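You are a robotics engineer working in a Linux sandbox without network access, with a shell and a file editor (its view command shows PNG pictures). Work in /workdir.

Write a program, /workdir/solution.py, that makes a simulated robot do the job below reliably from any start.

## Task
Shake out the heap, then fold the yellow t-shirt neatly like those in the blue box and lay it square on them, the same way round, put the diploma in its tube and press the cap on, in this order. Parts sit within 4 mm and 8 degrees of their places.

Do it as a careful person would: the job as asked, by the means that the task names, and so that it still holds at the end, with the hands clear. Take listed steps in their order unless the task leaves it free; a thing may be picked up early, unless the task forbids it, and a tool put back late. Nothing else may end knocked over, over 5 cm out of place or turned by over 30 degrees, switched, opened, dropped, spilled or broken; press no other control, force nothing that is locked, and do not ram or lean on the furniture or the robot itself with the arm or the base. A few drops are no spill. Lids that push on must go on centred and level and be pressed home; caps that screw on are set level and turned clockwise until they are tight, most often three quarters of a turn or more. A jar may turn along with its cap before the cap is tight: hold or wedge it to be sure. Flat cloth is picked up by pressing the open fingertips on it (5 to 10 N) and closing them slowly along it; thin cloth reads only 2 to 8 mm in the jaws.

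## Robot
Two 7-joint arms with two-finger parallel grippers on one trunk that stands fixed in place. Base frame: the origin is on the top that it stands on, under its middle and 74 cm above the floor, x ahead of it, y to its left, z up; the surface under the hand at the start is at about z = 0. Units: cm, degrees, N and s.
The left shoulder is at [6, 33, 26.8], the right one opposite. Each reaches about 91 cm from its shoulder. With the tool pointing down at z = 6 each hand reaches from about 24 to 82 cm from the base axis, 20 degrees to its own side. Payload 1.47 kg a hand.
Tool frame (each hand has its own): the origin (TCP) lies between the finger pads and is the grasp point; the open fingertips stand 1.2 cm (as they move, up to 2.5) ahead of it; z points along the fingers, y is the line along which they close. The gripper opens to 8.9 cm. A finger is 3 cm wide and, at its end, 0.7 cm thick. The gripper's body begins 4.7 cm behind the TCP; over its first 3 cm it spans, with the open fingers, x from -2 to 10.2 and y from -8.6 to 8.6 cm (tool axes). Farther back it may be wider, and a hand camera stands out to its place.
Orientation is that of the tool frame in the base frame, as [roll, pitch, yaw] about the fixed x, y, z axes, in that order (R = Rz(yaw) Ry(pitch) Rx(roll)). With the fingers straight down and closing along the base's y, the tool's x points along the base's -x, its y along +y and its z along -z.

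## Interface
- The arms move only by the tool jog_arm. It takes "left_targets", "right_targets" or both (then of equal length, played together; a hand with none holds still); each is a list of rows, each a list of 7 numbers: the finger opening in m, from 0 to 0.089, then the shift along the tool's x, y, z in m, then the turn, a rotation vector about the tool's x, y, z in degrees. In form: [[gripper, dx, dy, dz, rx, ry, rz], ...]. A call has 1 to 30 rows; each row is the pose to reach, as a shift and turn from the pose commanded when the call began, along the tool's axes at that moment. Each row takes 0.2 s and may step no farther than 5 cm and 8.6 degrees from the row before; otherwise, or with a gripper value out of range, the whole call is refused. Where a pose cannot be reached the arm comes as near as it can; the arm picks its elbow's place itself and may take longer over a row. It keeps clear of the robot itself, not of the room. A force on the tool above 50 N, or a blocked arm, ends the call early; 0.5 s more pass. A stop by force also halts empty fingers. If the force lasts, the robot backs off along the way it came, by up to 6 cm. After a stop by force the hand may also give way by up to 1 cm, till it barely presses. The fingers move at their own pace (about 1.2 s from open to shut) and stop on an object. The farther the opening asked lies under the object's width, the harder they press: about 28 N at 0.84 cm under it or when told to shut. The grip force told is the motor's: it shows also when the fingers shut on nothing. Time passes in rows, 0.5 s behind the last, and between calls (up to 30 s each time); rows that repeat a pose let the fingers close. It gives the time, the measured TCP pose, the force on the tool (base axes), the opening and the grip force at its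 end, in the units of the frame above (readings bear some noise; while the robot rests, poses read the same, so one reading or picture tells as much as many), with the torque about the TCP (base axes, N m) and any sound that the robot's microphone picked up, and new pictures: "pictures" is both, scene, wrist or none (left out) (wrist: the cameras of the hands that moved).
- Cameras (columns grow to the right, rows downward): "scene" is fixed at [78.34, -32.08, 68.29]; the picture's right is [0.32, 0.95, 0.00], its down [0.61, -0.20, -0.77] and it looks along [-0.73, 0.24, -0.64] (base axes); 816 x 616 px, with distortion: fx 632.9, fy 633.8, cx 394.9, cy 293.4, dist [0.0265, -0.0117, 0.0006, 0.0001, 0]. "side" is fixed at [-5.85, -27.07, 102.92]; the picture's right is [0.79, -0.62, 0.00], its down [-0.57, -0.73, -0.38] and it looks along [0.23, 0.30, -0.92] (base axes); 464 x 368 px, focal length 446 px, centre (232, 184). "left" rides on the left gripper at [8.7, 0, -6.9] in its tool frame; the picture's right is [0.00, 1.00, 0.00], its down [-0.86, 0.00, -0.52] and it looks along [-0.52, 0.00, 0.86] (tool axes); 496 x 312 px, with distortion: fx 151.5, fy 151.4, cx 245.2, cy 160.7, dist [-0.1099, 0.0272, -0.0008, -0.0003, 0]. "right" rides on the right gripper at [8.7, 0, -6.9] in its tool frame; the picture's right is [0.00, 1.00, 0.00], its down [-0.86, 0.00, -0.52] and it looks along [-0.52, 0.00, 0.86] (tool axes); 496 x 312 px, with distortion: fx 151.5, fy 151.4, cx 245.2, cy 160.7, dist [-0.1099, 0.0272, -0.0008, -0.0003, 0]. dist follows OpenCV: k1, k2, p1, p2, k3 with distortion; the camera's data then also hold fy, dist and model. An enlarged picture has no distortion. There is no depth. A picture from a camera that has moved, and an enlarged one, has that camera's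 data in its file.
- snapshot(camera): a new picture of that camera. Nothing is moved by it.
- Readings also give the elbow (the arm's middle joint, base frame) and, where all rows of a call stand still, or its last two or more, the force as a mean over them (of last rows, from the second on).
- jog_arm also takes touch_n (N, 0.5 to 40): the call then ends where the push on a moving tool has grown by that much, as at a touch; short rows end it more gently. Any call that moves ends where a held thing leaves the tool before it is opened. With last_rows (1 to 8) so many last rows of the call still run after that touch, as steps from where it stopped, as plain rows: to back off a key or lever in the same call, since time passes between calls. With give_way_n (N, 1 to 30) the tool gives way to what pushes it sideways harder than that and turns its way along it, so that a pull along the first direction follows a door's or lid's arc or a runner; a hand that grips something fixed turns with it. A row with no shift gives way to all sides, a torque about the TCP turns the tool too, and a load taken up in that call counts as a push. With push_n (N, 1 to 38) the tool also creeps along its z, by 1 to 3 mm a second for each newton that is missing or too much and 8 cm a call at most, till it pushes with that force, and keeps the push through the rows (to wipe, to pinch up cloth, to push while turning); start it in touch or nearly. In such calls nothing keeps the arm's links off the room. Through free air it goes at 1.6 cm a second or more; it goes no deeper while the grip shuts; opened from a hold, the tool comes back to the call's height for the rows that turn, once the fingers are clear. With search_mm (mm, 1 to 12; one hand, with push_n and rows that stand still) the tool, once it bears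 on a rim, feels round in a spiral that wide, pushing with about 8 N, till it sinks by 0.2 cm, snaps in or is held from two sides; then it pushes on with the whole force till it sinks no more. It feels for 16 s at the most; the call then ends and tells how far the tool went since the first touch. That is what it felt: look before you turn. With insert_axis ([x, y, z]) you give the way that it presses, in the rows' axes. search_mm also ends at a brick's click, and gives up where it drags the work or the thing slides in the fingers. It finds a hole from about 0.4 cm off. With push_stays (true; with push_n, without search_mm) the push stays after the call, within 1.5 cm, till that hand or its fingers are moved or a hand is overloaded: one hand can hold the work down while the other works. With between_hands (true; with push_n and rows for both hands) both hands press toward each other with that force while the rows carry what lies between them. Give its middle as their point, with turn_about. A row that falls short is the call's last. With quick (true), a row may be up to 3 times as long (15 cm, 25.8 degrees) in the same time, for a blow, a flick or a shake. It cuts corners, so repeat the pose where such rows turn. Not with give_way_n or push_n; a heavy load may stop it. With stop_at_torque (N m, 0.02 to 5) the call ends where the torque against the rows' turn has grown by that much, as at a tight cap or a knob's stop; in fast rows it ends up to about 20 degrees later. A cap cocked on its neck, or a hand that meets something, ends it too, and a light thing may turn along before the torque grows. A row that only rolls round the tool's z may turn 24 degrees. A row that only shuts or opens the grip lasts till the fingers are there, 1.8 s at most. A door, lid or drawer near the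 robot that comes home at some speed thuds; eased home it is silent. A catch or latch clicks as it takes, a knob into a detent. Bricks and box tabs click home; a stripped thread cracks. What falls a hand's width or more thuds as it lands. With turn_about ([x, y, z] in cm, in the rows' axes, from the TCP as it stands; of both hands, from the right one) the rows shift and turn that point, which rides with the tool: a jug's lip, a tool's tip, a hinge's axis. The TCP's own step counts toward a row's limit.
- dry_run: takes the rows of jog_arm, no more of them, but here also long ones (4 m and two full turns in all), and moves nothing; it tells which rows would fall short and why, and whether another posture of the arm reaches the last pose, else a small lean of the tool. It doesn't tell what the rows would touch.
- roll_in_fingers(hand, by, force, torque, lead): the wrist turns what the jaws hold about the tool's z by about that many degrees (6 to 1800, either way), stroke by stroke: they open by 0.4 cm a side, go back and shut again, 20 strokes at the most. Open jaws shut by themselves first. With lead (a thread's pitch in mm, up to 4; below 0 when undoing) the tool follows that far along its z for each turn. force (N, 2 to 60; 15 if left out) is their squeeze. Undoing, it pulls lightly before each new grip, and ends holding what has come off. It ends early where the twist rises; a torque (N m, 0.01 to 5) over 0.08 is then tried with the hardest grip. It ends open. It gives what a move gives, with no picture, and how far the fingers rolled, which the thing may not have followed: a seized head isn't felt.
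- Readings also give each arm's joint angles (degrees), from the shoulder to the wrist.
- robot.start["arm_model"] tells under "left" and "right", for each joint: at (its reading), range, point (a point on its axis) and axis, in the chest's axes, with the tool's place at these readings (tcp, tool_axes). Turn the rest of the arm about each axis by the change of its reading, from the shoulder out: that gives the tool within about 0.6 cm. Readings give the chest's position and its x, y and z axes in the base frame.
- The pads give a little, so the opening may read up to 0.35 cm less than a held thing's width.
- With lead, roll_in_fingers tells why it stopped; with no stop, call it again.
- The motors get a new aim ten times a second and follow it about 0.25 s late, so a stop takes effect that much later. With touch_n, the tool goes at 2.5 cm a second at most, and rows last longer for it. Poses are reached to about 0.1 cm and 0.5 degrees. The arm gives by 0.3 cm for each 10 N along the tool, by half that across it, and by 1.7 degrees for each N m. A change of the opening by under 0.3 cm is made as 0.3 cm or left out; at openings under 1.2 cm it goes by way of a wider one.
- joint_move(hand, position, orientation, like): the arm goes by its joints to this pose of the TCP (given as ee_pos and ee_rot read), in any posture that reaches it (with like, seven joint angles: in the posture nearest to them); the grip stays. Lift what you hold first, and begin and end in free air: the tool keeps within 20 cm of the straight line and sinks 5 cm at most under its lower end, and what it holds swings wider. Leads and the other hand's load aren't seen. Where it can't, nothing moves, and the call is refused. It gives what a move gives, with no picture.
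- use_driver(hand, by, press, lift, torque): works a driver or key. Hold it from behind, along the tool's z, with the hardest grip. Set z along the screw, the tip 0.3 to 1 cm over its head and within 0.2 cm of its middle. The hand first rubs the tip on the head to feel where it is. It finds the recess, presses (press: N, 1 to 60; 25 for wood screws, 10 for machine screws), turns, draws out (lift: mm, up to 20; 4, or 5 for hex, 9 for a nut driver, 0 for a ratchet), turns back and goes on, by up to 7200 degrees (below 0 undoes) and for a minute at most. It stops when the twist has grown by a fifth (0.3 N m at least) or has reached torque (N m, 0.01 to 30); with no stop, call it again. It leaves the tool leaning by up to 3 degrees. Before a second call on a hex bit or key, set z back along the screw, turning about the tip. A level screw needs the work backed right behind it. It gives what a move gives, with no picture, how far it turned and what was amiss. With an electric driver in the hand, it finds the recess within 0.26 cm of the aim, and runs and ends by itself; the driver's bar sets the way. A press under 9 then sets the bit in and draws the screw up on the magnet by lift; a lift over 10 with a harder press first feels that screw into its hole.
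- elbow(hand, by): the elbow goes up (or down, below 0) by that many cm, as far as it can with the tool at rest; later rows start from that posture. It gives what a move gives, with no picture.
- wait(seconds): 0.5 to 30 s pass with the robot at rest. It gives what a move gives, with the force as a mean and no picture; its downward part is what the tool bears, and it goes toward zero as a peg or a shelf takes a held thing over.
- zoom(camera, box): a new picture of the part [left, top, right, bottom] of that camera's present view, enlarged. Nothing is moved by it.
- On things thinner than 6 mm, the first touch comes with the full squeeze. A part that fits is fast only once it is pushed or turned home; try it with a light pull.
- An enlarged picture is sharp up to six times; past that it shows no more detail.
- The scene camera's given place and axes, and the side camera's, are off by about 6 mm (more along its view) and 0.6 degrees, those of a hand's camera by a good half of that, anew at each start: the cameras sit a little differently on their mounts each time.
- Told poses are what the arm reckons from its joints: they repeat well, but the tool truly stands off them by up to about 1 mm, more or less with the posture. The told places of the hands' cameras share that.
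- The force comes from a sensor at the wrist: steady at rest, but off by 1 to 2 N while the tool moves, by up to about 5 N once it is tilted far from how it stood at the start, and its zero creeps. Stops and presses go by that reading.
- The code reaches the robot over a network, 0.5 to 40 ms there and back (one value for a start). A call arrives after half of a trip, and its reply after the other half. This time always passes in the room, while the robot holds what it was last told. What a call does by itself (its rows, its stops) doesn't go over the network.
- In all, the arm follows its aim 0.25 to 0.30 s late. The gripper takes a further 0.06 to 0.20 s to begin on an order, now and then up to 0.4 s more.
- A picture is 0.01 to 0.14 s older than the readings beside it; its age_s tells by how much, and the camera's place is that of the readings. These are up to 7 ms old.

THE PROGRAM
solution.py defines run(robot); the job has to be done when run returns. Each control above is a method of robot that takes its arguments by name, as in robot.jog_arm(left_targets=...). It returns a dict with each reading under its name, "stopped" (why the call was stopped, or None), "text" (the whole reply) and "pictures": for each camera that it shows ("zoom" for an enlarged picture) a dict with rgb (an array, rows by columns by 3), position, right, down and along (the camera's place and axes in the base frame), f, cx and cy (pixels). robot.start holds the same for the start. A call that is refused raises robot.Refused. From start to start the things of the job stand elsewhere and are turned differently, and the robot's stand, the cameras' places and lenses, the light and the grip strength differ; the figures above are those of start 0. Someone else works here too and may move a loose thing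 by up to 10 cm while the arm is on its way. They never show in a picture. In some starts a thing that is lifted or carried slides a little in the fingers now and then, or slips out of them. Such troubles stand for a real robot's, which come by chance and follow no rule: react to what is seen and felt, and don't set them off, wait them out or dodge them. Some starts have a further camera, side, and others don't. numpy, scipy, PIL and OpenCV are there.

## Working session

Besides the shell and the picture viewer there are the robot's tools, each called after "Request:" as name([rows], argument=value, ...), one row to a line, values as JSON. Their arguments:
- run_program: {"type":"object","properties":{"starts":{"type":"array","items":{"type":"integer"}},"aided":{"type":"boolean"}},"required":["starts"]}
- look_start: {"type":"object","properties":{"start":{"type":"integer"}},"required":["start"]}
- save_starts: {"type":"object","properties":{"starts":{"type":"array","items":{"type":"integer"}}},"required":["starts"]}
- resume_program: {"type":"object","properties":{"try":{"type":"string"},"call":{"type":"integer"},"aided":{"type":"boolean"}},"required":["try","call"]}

Start 0 reads:
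clock: 0.0
left_ee_pos: [39.07, -2.56, 38.03]
left_ee_rot: [180.0, 0.0, -180.0]
left_force: [0.0, 0.0, 0.0]
left_torque: [0.0, 0.0, 0.0]
left_width: 8.88
left_grasp_force: 0.0
left_joint angles: [35.1, 2.7, 12.5, 88.8, -0.6, 88.6, -132.4]
left_elbow: [10.6, 28.4, 55.79]
right_ee_pos: [32.71, -32.98, 35.66]
right_ee_rot: [-179.9, -0.1, 180.0]
right_force: [0.0, 0.0, 0.0]
right_torque: [0.0, 0.0, 0.0]
right_width: 8.88
right_grasp_force: 0.1
right_joint angles: [46.5, -48.7, -27.1, 129.2, -20.2, 96.0, -154.3]
right_elbow: [-5.31, -48.31, 49.7]
chest position: [-0.02, 0.08, 26.79]
chest axes: [[1.0, 0.0001, 0.0], [-0.0001, 1.0, 0.0], [0.0, 0.0, 1.0]]
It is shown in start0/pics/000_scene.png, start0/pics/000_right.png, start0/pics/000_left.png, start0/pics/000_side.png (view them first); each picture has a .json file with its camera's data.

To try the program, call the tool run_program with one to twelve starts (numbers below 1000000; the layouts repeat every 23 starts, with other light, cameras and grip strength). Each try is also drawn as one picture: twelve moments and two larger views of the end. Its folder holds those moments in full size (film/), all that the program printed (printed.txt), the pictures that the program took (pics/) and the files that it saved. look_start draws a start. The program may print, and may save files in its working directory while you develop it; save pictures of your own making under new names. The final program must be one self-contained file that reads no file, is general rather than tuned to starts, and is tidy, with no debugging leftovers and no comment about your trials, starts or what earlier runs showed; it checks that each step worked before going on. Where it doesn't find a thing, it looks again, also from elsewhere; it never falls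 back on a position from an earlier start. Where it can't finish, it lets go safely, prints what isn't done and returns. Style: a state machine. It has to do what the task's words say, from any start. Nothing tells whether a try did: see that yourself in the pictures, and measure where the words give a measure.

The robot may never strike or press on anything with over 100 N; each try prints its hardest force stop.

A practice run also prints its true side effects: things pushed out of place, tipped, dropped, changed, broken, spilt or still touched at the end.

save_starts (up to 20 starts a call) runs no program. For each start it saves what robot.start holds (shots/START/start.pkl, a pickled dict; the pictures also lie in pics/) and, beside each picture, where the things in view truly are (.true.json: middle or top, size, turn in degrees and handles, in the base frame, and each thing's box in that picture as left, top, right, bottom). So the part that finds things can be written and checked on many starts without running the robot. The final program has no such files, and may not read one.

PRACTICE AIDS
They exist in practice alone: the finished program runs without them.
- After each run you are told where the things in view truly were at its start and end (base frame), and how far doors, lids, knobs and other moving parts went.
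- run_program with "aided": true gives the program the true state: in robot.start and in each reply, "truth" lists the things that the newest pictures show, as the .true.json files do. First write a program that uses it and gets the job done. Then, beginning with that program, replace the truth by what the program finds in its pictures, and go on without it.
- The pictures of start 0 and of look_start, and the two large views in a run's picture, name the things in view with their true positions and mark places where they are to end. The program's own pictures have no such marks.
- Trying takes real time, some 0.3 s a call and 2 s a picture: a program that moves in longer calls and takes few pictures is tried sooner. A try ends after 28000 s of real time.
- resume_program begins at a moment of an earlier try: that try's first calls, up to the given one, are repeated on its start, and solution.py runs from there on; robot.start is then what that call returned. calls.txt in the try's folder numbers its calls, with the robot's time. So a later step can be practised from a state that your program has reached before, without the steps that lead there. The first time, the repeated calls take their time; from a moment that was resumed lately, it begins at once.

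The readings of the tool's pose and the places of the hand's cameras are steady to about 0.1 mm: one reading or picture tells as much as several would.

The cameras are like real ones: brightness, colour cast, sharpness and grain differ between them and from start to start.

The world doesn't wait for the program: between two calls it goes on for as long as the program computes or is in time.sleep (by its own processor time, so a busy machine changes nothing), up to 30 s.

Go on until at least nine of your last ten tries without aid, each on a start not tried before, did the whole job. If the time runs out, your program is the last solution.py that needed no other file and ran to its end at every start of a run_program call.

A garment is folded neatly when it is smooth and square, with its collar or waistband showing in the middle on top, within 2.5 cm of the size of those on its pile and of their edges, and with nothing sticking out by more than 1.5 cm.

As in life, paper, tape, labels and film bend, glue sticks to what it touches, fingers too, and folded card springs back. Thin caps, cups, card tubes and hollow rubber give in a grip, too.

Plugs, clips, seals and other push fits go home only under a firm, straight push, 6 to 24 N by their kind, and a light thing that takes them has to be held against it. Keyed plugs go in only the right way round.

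```bash
cd /workdir && ls -laR . | head -50 && cat start0/pics/*.json && nproc && free -g && python3 -c "import sys, numpy, scipy, cv2; print(sys.version, numpy.__version__, scipy.__version__, cv2.__version__)"
```

```text
.:
total 16
drwxr-xr-x  4 agent agent 4096 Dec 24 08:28 .
drwxr-xr-x 22 root  root  4096 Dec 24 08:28 ..
drwxr-xr-x  2 agent agent 4096 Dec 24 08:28 pics
drwxr-xr-x  3 agent agent 4096 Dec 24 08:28 start0

./pics:
total 8
drwxr-xr-x 2 agent agent 4096 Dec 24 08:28 .
drwxr-xr-x 4 agent agent 4096 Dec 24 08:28 ..

./start0:
total 12
drwxr-xr-x 3 agent agent 4096 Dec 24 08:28 .
drwxr-xr-x 4 agent agent 4096 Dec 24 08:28 ..
drwxr-xr-x 2 agent agent 4096 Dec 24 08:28 pics

./start0/pics:
total 1300
drwxr-xr-x 2 agent agent   4096 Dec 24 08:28 .
drwxr-xr-x 3 agent agent   4096 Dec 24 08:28 ..
-rw-r--r-- 1 agent agent    266 Jan  1  1970 000_left.json
-rw-r--r-- 1 agent agent 237770 Jan  1  1970 000_left.png
-rw-r--r-- 1 agent agent    274 Jan  1  1970 000_right.json
-rw-r--r-- 1 agent agent 193034 Jan  1  1970 000_right.png
-rw-r--r-- 1 agent agent    272 Jan  1  1970 000_scene.json
-rw-r--r-- 1 agent agent 598888 Jan  1  1970 000_scene.png
-rw-r--r-- 1 agent agent    197 Jan  1  1970 000_side.json
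-rw-r--r-- 1 agent agent 264450 Jan  1  1970 000_side.png
{"position": [30.51, -2.51, 44.97], "right": [-0.0, 1.0, 0.0004], "down": [0.856, -0.0002, 0.517], "along": [0.517, 0.0003, -0.856], "f": 151.5, "cx": 245.2, "cy": 160.7, "fy": 151.4, "dist": [-0.1099, 0.0272, -0.0008, -0.0003, 0], "model": "radial", "age_s": 0.029}{"position": [24.11, -32.94, 42.63], "right": [0.0008, 1.0, -0.0012], "down": [0.8568, 0.0001, 0.5156], "along": [0.5156, -0.0015, -0.8568], "f": 151.5, "cx": 245.2, "cy": 160.7, "fy": 151.4, "dist": [-0.1099, 0.0272, -0.0008, -0.0003, 0], "model": "radial", "age_s": 0.048}{"position": [78.34, -32.08, 68.29], "right": [0.3157, 0.9489, 0.0], "down": [0.6101, -0.203, -0.7659], "along": [-0.7267, 0.2418, -0.6429], "f": 632.9, "cx": 394.9, "cy": 293.4, "fy": 633.8, "dist": [0.0265, -0.0117, 0.0006, 0.0001, 0], "model": "radial", "age_s": 0.098}{"position": [-5.85, -27.07, 102.92], "right": [0.7882, -0.6155, 0.0], "down": [-0.5689, -0.7285, -0.3817], "along": [0.2349, 0.3009, -0.9243], "f": 446.2, "cx": 232.0, "cy": 184.0, "age_s": 0.053}2
               total        used        free      shared  buff/cache   available
Mem:               3           0           3           0           0           3
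Swap:              0           0           0
3.13.15 (main, Aug  5 2026, 12:25:43) [GCC 15.3.0] 2.3.5 1.16.1 4.12.0
```

View /workdir/start0/pics/000_scene.png

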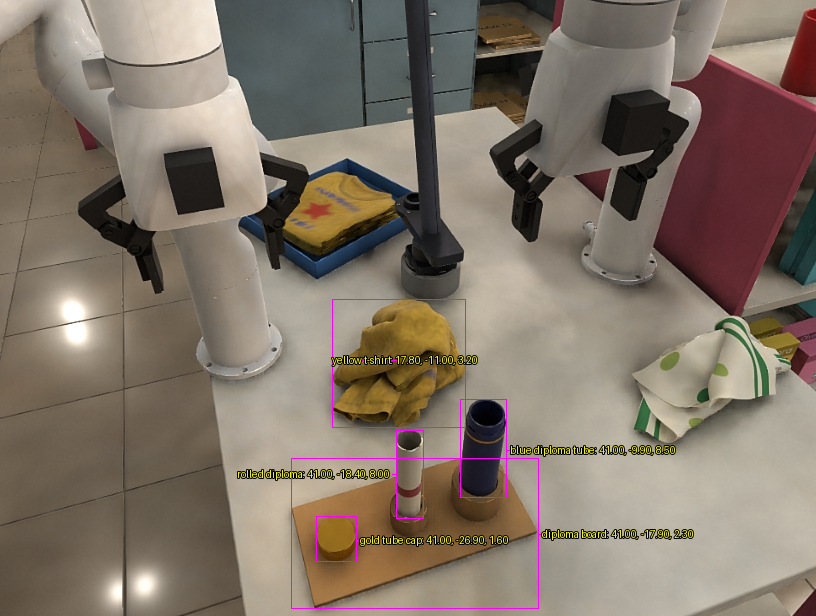

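View /workdir/start0/pics/000_right.png

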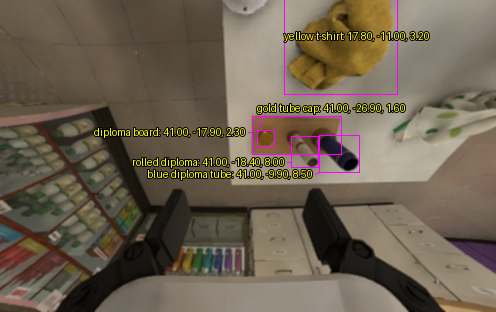

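View /workdir/start0/pics/000_left.png

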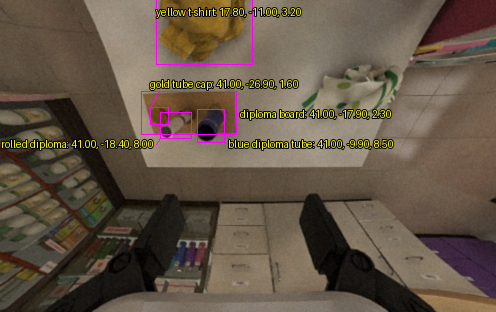

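View /workdir/start0/pics/000_side.png

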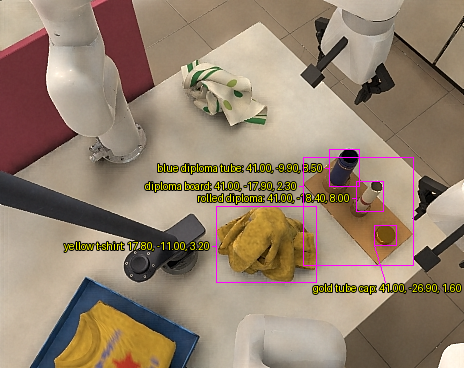

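Request:
save_starts(starts=[0,1,2,3,4,5,6,7,8,9,10,11,12,13,14,15,16,17,18,19])

```text
shots/0: start.pkl, pics/000_scene.true.json, pics/000_right.true.json, pics/000_left.true.json, pics/000_side.true.json
shots/1: start.pkl, pics/000_scene.true.json, pics/000_right.true.json, pics/000_left.true.json, pics/000_side.true.json
shots/2: start.pkl, pics/000_scene.true.json, pics/000_right.true.json, pics/000_left.true.json, pics/000_side.true.json
shots/3: start.pkl, pics/000_scene.true.json, pics/000_right.true.json, pics/000_left.true.json, pics/000_side.true.json
shots/4: start.pkl, pics/000_scene.true.json, pics/000_right.true.json, pics/000_left.true.json, pics/000_side.true.json
shots/5: start.pkl, pics/000_scene.true.json, pics/000_right.true.json, pics/000_left.true.json, pics/000_side.true.json
shots/6: start.pkl, pics/000_scene.true.json, pics/000_right.true.json, pics/000_left.true.json, pics/000_side.true.json
shots/7: start.pkl, pics/000_scene.true.json, pics/000_right.true.json, pics/000_left.true.json, pics/000_side.true.json
shots/8: start.pkl, pics/000_scene.true.json, pics/000_right.true.json, pics/000_left.true.json, pics/000_side.true.json
shots/9: start.pkl, pics/000_scene.true.json, pics/000_right.true.json, pics/000_left.true.json, pics/000_side.true.json
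shots/10: start.pkl, pics/000_scene.true.json, pics/000_right.true.json, pics/000_left.true.json, pics/000_side.true.json
shots/11: start.pkl, pics/000_scene.true.json, pics/000_right.true.json, pics/000_left.true.json, pics/000_side.true.json
shots/12: start.pkl, pics/000_scene.true.json, pics/000_right.true.json, pics/000_left.true.json, pics/000_side.true.json
shots/13: start.pkl, pics/000_scene.true.json, pics/000_right.true.json, pics/000_left.true.json, pics/000_side.true.json
shots/14: start.pkl, pics/000_scene.true.json, pics/000_right.true.json, pics/000_left.true.json, pics/000_side.true.json
shots/15: start.pkl, pics/000_scene.true.json, pics/000_right.true.json, pics/000_left.true.json, pics/000_side.true.json
shots/16: start.pkl, pics/000_scene.true.json, pics/000_right.true.json, pics/000_left.true.json, pics/000_side.true.json
shots/17: start.pkl, pics/000_scene.true.json, pics/000_right.true.json, pics/000_left.true.json, pics/000_side.true.json
shots/18: start.pkl, pics/000_scene.true.json, pics/000_right.true.json, pics/000_left.true.json, pics/000_side.true.json
shots/19: start.pkl, pics/000_scene.true.json, pics/000_right.true.json, pics/000_left.true.json, pics/000_side.true.json
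```

Request:
save_starts(starts=[20,21,22,23,24,25,26,27,28,29,30,31,32,33,34,35,36,37,38,39])

```text
shots/20: start.pkl, pics/000_scene.true.json, pics/000_right.true.json, pics/000_left.true.json, pics/000_side.true.json
shots/21: start.pkl, pics/000_scene.true.json, pics/000_right.true.json, pics/000_left.true.json, pics/000_side.true.json
shots/22: start.pkl, pics/000_scene.true.json, pics/000_right.true.json, pics/000_left.true.json, pics/000_side.true.json
shots/23: start.pkl, pics/000_scene.true.json, pics/000_right.true.json, pics/000_left.true.json, pics/000_side.true.json
shots/24: start.pkl, pics/000_scene.true.json, pics/000_right.true.json, pics/000_left.true.json, pics/000_side.true.json
shots/25: start.pkl, pics/000_scene.true.json, pics/000_right.true.json, pics/000_left.true.json, pics/000_side.true.json
shots/26: start.pkl, pics/000_scene.true.json, pics/000_right.true.json, pics/000_left.true.json, pics/000_side.true.json
shots/27: start.pkl, pics/000_scene.true.json, pics/000_right.true.json, pics/000_left.true.json, pics/000_side.true.json
shots/28: start.pkl, pics/000_scene.true.json, pics/000_right.true.json, pics/000_left.true.json, pics/000_side.true.json
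shots/29: start.pkl, pics/000_scene.true.json, pics/000_right.true.json, pics/000_left.true.json, pics/000_side.true.json
shots/30: start.pkl, pics/000_scene.true.json, pics/000_right.true.json, pics/000_left.true.json, pics/000_side.true.json
shots/31: start.pkl, pics/000_scene.true.json, pics/000_right.true.json, pics/000_left.true.json, pics/000_side.true.json
shots/32: start.pkl, pics/000_scene.true.json, pics/000_right.true.json, pics/000_left.true.json, pics/000_side.true.json
shots/33: start.pkl, pics/000_scene.true.json, pics/000_right.true.json, pics/000_left.true.json, pics/000_side.true.json
shots/34: start.pkl, pics/000_scene.true.json, pics/000_right.true.json, pics/000_left.true.json, pics/000_side.true.json
shots/35: start.pkl, pics/000_scene.true.json, pics/000_right.true.json, pics/000_left.true.json, pics/000_side.true.json
shots/36: start.pkl, pics/000_scene.true.json, pics/000_right.true.json, pics/000_left.true.json, pics/000_side.true.json
shots/37: start.pkl, pics/000_scene.true.json, pics/000_right.true.json, pics/000_left.true.json, pics/000_side.true.json
shots/38: start.pkl, pics/000_scene.true.json, pics/000_right.true.json, pics/000_left.true.json, pics/000_side.true.json
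shots/39: start.pkl, pics/000_scene.true.json, pics/000_right.true.json, pics/000_left.true.json, pics/000_side.true.json
```

```bash
cd /workdir && ls shots/0 shots/0/pics && cat shots/0/pics/*.true.json && python3 -c "
import pickle
d=pickle.load(open('shots/0/start.pkl','rb'))
for k,v in d.items():
    if k=='pictures':
        for c,p in v.items(): print(c,{a:(b if a!='rgb' else b.shape) for a,b in p.items()})
    else: print(k,v)
"; pip list 2>/dev/null; which gcc g++ cc
```

```text
shots/0:
pics
start.pkl

shots/0/pics:
000_left.json
000_left.png
000_left.true.json
000_right.json
000_right.png
000_right.true.json
000_scene.json
000_scene.png
000_scene.true.json
000_side.json
000_side.png
000_side.true.json
{"time_s": 0.0, "things": [{"name": "yellow t-shirt", "centre": [17.8, -11.0, 3.2], "corners": [[22.5, -22.7, 0.8], [27.6, -15.4, 0.2], [10.7, -1.0, 0.4], [7.7, -5.9, 0.4]], "top_z": 11.1, "own_corners": [[9.9, -11.5, 0.2], [17.1, -10.6, 0.1], [22.7, -20.8, 0.1], [12.3, -3.3, 0.1]], "lies_open": 0.2, "neck": [26.2, -13.2, 0.5], "box": [156, -36, 252, 64]}, {"name": "rolled diploma", "centre": [41.0, -18.4, 8.0], "size": [2.7, 2.7, 14.8], "yaw": 0.0, "tilt": 0, "foot_top_z": [0.6, 15.4], "box": [160, 112, 191, 138]}, {"name": "gold tube cap", "centre": [41.0, -26.9, 1.6], "size": [4.4, 4.4, 1.9], "yaw": 0.0, "tilt": 0, "foot_top_z": [0.6, 2.5], "box": [150, 107, 168, 124]}, {"name": "blue diploma tube", "centre": [41.0, -9.9, 8.5], "size": [4.2, 4.2, 15.7], "yaw": 0.0, "tilt": 0, "foot_top_z": [0.6, 16.3], "box": [197, 109, 224, 142]}, {"name": "diploma board", "centre": [41.0, -17.9, 2.3], "size": [12.0, 26.0, 4.6], "yaw": 0.0, "tilt": 0, "foot_top_z": [0.0, 4.6], "box": [141, 91, 236, 134]}]}{"time_s": 0.0, "things": [{"name": "yellow t-shirt", "centre": [17.8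, -11.0, 3.2], "corners": [[22.5, -22.7, 0.8], [27.6, -15.4, 0.2], [10.7, -1.0, 0.4], [7.7, -5.9, 0.4]], "top_z": 11.1, "own_corners": [[9.9, -11.5, 0.2], [17.1, -10.6, 0.1], [22.7, -20.8, 0.1], [12.3, -3.3, 0.1]], "lies_open": 0.2, "neck": [26.2, -13.2, 0.5], "box": [284, -19, 397, 94]}, {"name": "rolled diploma", "centre": [41.0, -18.4, 8.0], "size": [2.7, 2.7, 14.8], "yaw": 0.0, "tilt": 0, "foot_top_z": [0.6, 15.4], "box": [291, 136, 318, 167]}, {"name": "gold tube cap", "centre": [41.0, -26.9, 1.6], "size": [4.4, 4.4, 1.9], "yaw": 0.0, "tilt": 0, "foot_top_z": [0.6, 2.5], "box": [257, 130, 274, 146]}, {"name": "blue diploma tube", "centre": [41.0, -9.9, 8.5], "size": [4.2, 4.2, 15.7], "yaw": 0.0, "tilt": 0, "foot_top_z": [0.6, 16.3], "box": [319, 135, 359, 172]}, {"name": "diploma board", "centre": [41.0, -17.9, 2.3], "size": [12.0, 26.0, 4.6], "yaw": 0.0, "tilt": 0, "foot_top_z": [0.0, 4.6], "box": [252, 116, 341, 154]}]}{"time_s": 0.0, "things": [{"name": "yellow t-shirt", "centre": [17.8, -11.0, 3.2], "corners": [[22.5, -22.7, 0.8], [27.6, -15.4, 0.2], [10.7, -1.0, 0.4], [7.7, -5.9, 0.4]], "top_z": 11.1, "own_corners": [[9.9, -11.5, 0.2], [17.1, -10.6, 0.1], [22.7, -20.8, 0.1], [12.3, -3.3, 0.1]], "lies_open": 0.2, "neck": [26.2, -13.2, 0.5], "box": [332, 299, 465, 427]}, {"name": "rolled diploma", "centre": [41.0, -18.4, 8.0], "size": [2.7, 2.7, 14.8], "yaw": 0.0, "tilt": 0, "foot_top_z": [0.6, 15.4], "box": [396, 430, 423, 518]}, {"name": "gold tube cap", "centre": [41.0, -26.9, 1.6], "size": [4.4, 4.4, 1.9], "yaw": 0.0, "tilt": 0, "foot_top_z": [0.6, 2.5], "box": [316, 516, 356, 561]}, {"name": "blue diploma tube", "centre": [41.0, -9.9, 8.5], "size": [4.2, 4.2, 15.7], "yaw": 0.0, "tilt": 0, "foot_top_z": [0.6, 16.3], "box": [460, 399, 506, 497]}, {"name": "diploma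 board", "centre": [41.0, -17.9, 2.3], "size": [12.0, 26.0, 4.6], "yaw": 0.0, "tilt": 0, "foot_top_z": [0.0, 4.6], "box": [291, 458, 538, 608]}]}{"time_s": 0.0, "things": [{"name": "yellow t-shirt", "centre": [17.8, -11.0, 3.2], "corners": [[22.5, -22.7, 0.8], [27.6, -15.4, 0.2], [10.7, -1.0, 0.4], [7.7, -5.9, 0.4]], "top_z": 11.1, "own_corners": [[9.9, -11.5, 0.2], [17.1, -10.6, 0.1], [22.7, -20.8, 0.1], [12.3, -3.3, 0.1]], "lies_open": 0.2, "neck": [26.2, -13.2, 0.5], "box": [216, 206, 316, 282]}, {"name": "rolled diploma", "centre": [41.0, -18.4, 8.0], "size": [2.7, 2.7, 14.8], "yaw": 0.0, "tilt": 0, "foot_top_z": [0.6, 15.4], "box": [356, 181, 383, 211]}, {"name": "gold tube cap", "centre": [41.0, -26.9, 1.6], "size": [4.4, 4.4, 1.9], "yaw": 0.0, "tilt": 0, "foot_top_z": [0.6, 2.5], "box": [374, 225, 396, 245]}, {"name": "blue diploma tube", "centre": [41.0, -9.9, 8.5], "size": [4.2, 4.2, 15.7], "yaw": 0.0, "tilt": 0, "foot_top_z": [0.6, 16.3], "box": [329, 149, 359, 186]}, {"name": "diploma board", "centre": [41.0, -17.9, 2.3], "size": [12.0, 26.0, 4.6], "yaw": 0.0, "tilt": 0, "foot_top_z": [0.0, 4.6], "box": [303, 157, 413, 265]}]}stopped None
text clock: 0.0
left_ee_pos: [39.07, -2.56, 38.03]
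left_ee_rot: [180.0, 0.0, -180.0]
left_force: [0.0, 0.0, 0.0]
left_torque: [0.0, 0.0, 0.0]
left_width: 8.88
left_grasp_force: 0.0
left_joint angles: [35.1, 2.7, 12.5, 88.8, -0.6, 88.6, -132.4]
left_elbow: [10.6, 28.4, 55.79]
right_ee_pos: [32.71, -32.98, 35.66]
right_ee_rot: [-179.9, -0.1, 180.0]
right_force: [0.0, 0.0, 0.0]
right_torque: [0.0, 0.0, 0.0]
right_width: 8.88
right_grasp_force: 0.1
right_joint angles: [46.5, -48.7, -27.1, 129.2, -20.2, 96.0, -154.3]
right_elbow: [-5.31, -48.31, 49.7]
chest position: [-0.02, 0.08, 26.79]
chest axes: [[1.0, 0.0001, 0.0], [-0.0001, 1.0, 0.0], [0.0, 0.0, 1.0]]
clock 0.0
left_ee_pos [39.07, -2.56, 38.03]
left_ee_rot [180.0, 0.0, -180.0]
left_force [0.0, 0.0, 0.0]
left_torque [0.0, 0.0, 0.0]
left_width 8.88
left_grasp_force 0.0
left_joint angles [35.1, 2.7, 12.5, 88.8, -0.6, 88.6, -132.4]
left_elbow [10.6, 28.4, 55.79]
right_ee_pos [32.71, -32.98, 35.66]
right_ee_rot [-179.9, -0.1, 180.0]
right_force [0.0, 0.0, 0.0]
right_torque [0.0, 0.0, 0.0]
right_width 8.88
right_grasp_force 0.1
right_joint angles [46.5, -48.7, -27.1, 129.2, -20.2, 96.0, -154.3]
right_elbow [-5.31, -48.31, 49.7]
chest position [-0.02, 0.08, 26.79]
chest axes [[1.0, 0.0001, 0.0], [-0.0001, 1.0, 0.0], [0.0, 0.0, 1.0]]
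scene {'position': array([ 78.34, -32.08,  68.29]), 'right': array([0.3157, 0.9489, 0.    ]), 'down': array([ 0.6101, -0.203 , -0.7659]), 'along': array([-0.7267,  0.2418, -0.6429]), 'f': 632.9, 'cx': 394.9, 'cy': 293.4, 'fy': 633.8, 'dist': array([ 0.0265, -0.0117,  0.0006,  0.0001,  0.    ]), 'model': 'radial', 'age_s': 0.098, 'rgb': (616, 816, 3)}
right {'position': array([ 24.11, -32.94,  42.63]), 'right': array([ 8.0e-04,  1.0e+00, -1.2e-03]), 'down': array([8.568e-01, 1.000e-04, 5.156e-01]), 'along': array([ 0.5156, -0.0015, -0.8568]), 'f': 151.5, 'cx': 245.2, 'cy': 160.7, 'fy': 151.4, 'dist': array([-0.1099,  0.0272, -0.0008, -0.0003,  0.    ]), 'model': 'radial', 'age_s': 0.048, 'rgb': (312, 496, 3)}
left {'position': array([30.51, -2.51, 44.97]), 'right': array([-0.e+00,  1.e+00,  4.e-04]), 'down': array([ 8.56e-01, -2.00e-04,  5.17e-01]), 'along': array([ 5.17e-01,  3.00e-04, -8.56e-01]), 'f': 151.5, 'cx': 245.2, 'cy': 160.7, 'fy': 151.4, 'dist': array([-0.1099,  0.0272, -0.0008, -0.0003,  0.    ]), 'model': 'radial', 'age_s': 0.029, 'rgb': (312, 496, 3)}
side {'position': array([ -5.85, -27.07, 102.92]), 'right': array([ 0.7882, -0.6155,  0.    ]), 'down': array([-0.5689, -0.7285, -0.3817]), 'along': array([ 0.2349,  0.3009, -0.9243]), 'f': 446.2, 'cx': 232.0, 'cy': 184.0, 'age_s': 0.053, 'rgb': (368, 464, 3)}
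arm_model {'left': {'at': [35.06, 2.7, 12.52, 88.8, -0.59, 88.56, -132.43], 'range': [[-175.0, 175.0], [-116.0, 118.0], [-175.0, 175.0], [-3.0, 181.0], [-175.0, 175.0], [-95.0, 178.0], [-175.0, 175.0]], 'point': [[6.0, 33.0, 0.0], [6.0, 33.0, 0.0], [7.13, 32.21, 29.27], [10.67, 28.33, 29.03], [33.96, 2.97, 35.92], [33.96, 2.97, 35.92], [39.08, -2.64, 26.22]], 'axis': [[0.0, 0.0, -1.0], [0.5744, 0.8186, 0.0], [-0.0386, 0.0271, -0.9989], [0.7379, 0.6748, -0.0102], [-0.6744, 0.7379, 0.0251], [0.7382, 0.6746, 0.0], [-0.0001, 0.0, 1.0]], 'slides': [False, False, False, False, False, False, False], 'tcp': [39.09, -2.64, 11.24], 'tool_axes': [[-1.0, 0.0001, -0.0001], [0.0001, 1.0, 0.0], [0.0001, 0.0, -1.0]]}, 'right': {'at': [46.49, -48.71, -27.11, 129.16, -20.18, 95.95, -154.26], 'range': [[-175.0, 175.0], [-116.0, 118.0], [-175.0, 175.0], [-3.0, 181.0], [-175.0, 175.0], [-95.0, 178.0], [-175.0, 175.0]], 'point': [[6.0, -33.0, 0.0], [6.0, -33.0, 0.0], [-9.16, -48.97, 19.34], [-5.3, -48.38, 22.85], [25.9, -36.33, 33.58], [25.9, -36.33, 33.58], [32.73, -33.05, 23.86]], 'axis': [[0.0, 0.0, 1.0], [-0.7253, 0.6884, 0.0], [-0.5172, -0.5449, 0.6599], [-0.4386, 0.8309, 0.3424], [0.8965, 0.4312, 0.1018], [-0.4334, 0.9012, -0.0008], [-0.0013, -0.0015, -1.0]], 'slides': [False, False, False, False, False, False, False], 'tcp': [32.71, -33.08, 8.88], 'tool_axes': [[-1.0, 0.0009, 0.0013], [0.0009, 1.0, -0.0015], [-0.0013, -0.0015, -1.0]]}}which: no gcc in (/usr/local/sbin:/usr/local/bin:/usr/sbin:/usr/bin:/sbin:/bin)
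which: no g++ in (/usr/local/sbin:/usr/local/bin:/usr/sbin:/usr/bin:/sbin:/bin)
which: no cc in (/usr/local/sbin:/usr/local/bin:/usr/sbin:/usr/bin:/sbin:/bin)
```

```bash
cd /workdir && mkdir -p v && cat > mont.py <<'E'
import sys,pickle,numpy as np,cv2
def mont(ims,cols,scale=1.0,labels=None):
    ims=[cv2.resize(i,None,fx=scale,fy=scale,interpolation=cv2.INTER_AREA if scale<1 else cv2.INTER_CUBIC) for i in ims]
    h=max(i.shape[0] for i in ims);w=max(i.shape[1] for i in ims)
    rows=(len(ims)+cols-1)//cols
    o=np.zeros((rows*h,cols*w,3),np.uint8)
    for k,i in enumerate(ims):
        if i.ndim==2: i=np.dstack([i]*3)
        i=i.copy()
        if labels: 
            cv2.putText(i,str(labels[k]),(4,18),0,0.6,(0,0,0),3);cv2.putText(i,str(labels[k]),(4,18),0,0.6,(255,255,255),1)
        o[k//cols*h:k//cols*h+i.shape[0],k%cols*w:k%cols*w+i.shape[1]]=i
    return o
def save(n,o): cv2.imwrite(n,o[...,::-1] if o.ndim==3 else o)
def load(s): return pickle.load(open(f'/workdir/shots/{s}/start.pkl','rb'))
E
python3 -c "
from mont import *
for j in range(4):
    ss=range(j*6,j*6+6)
    save(f'v/m{j}.png',mont([load(s)['pictures']['scene']['rgb'] for s in ss],3,0.75,list(ss)))
"
```

```text
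(no output)
```

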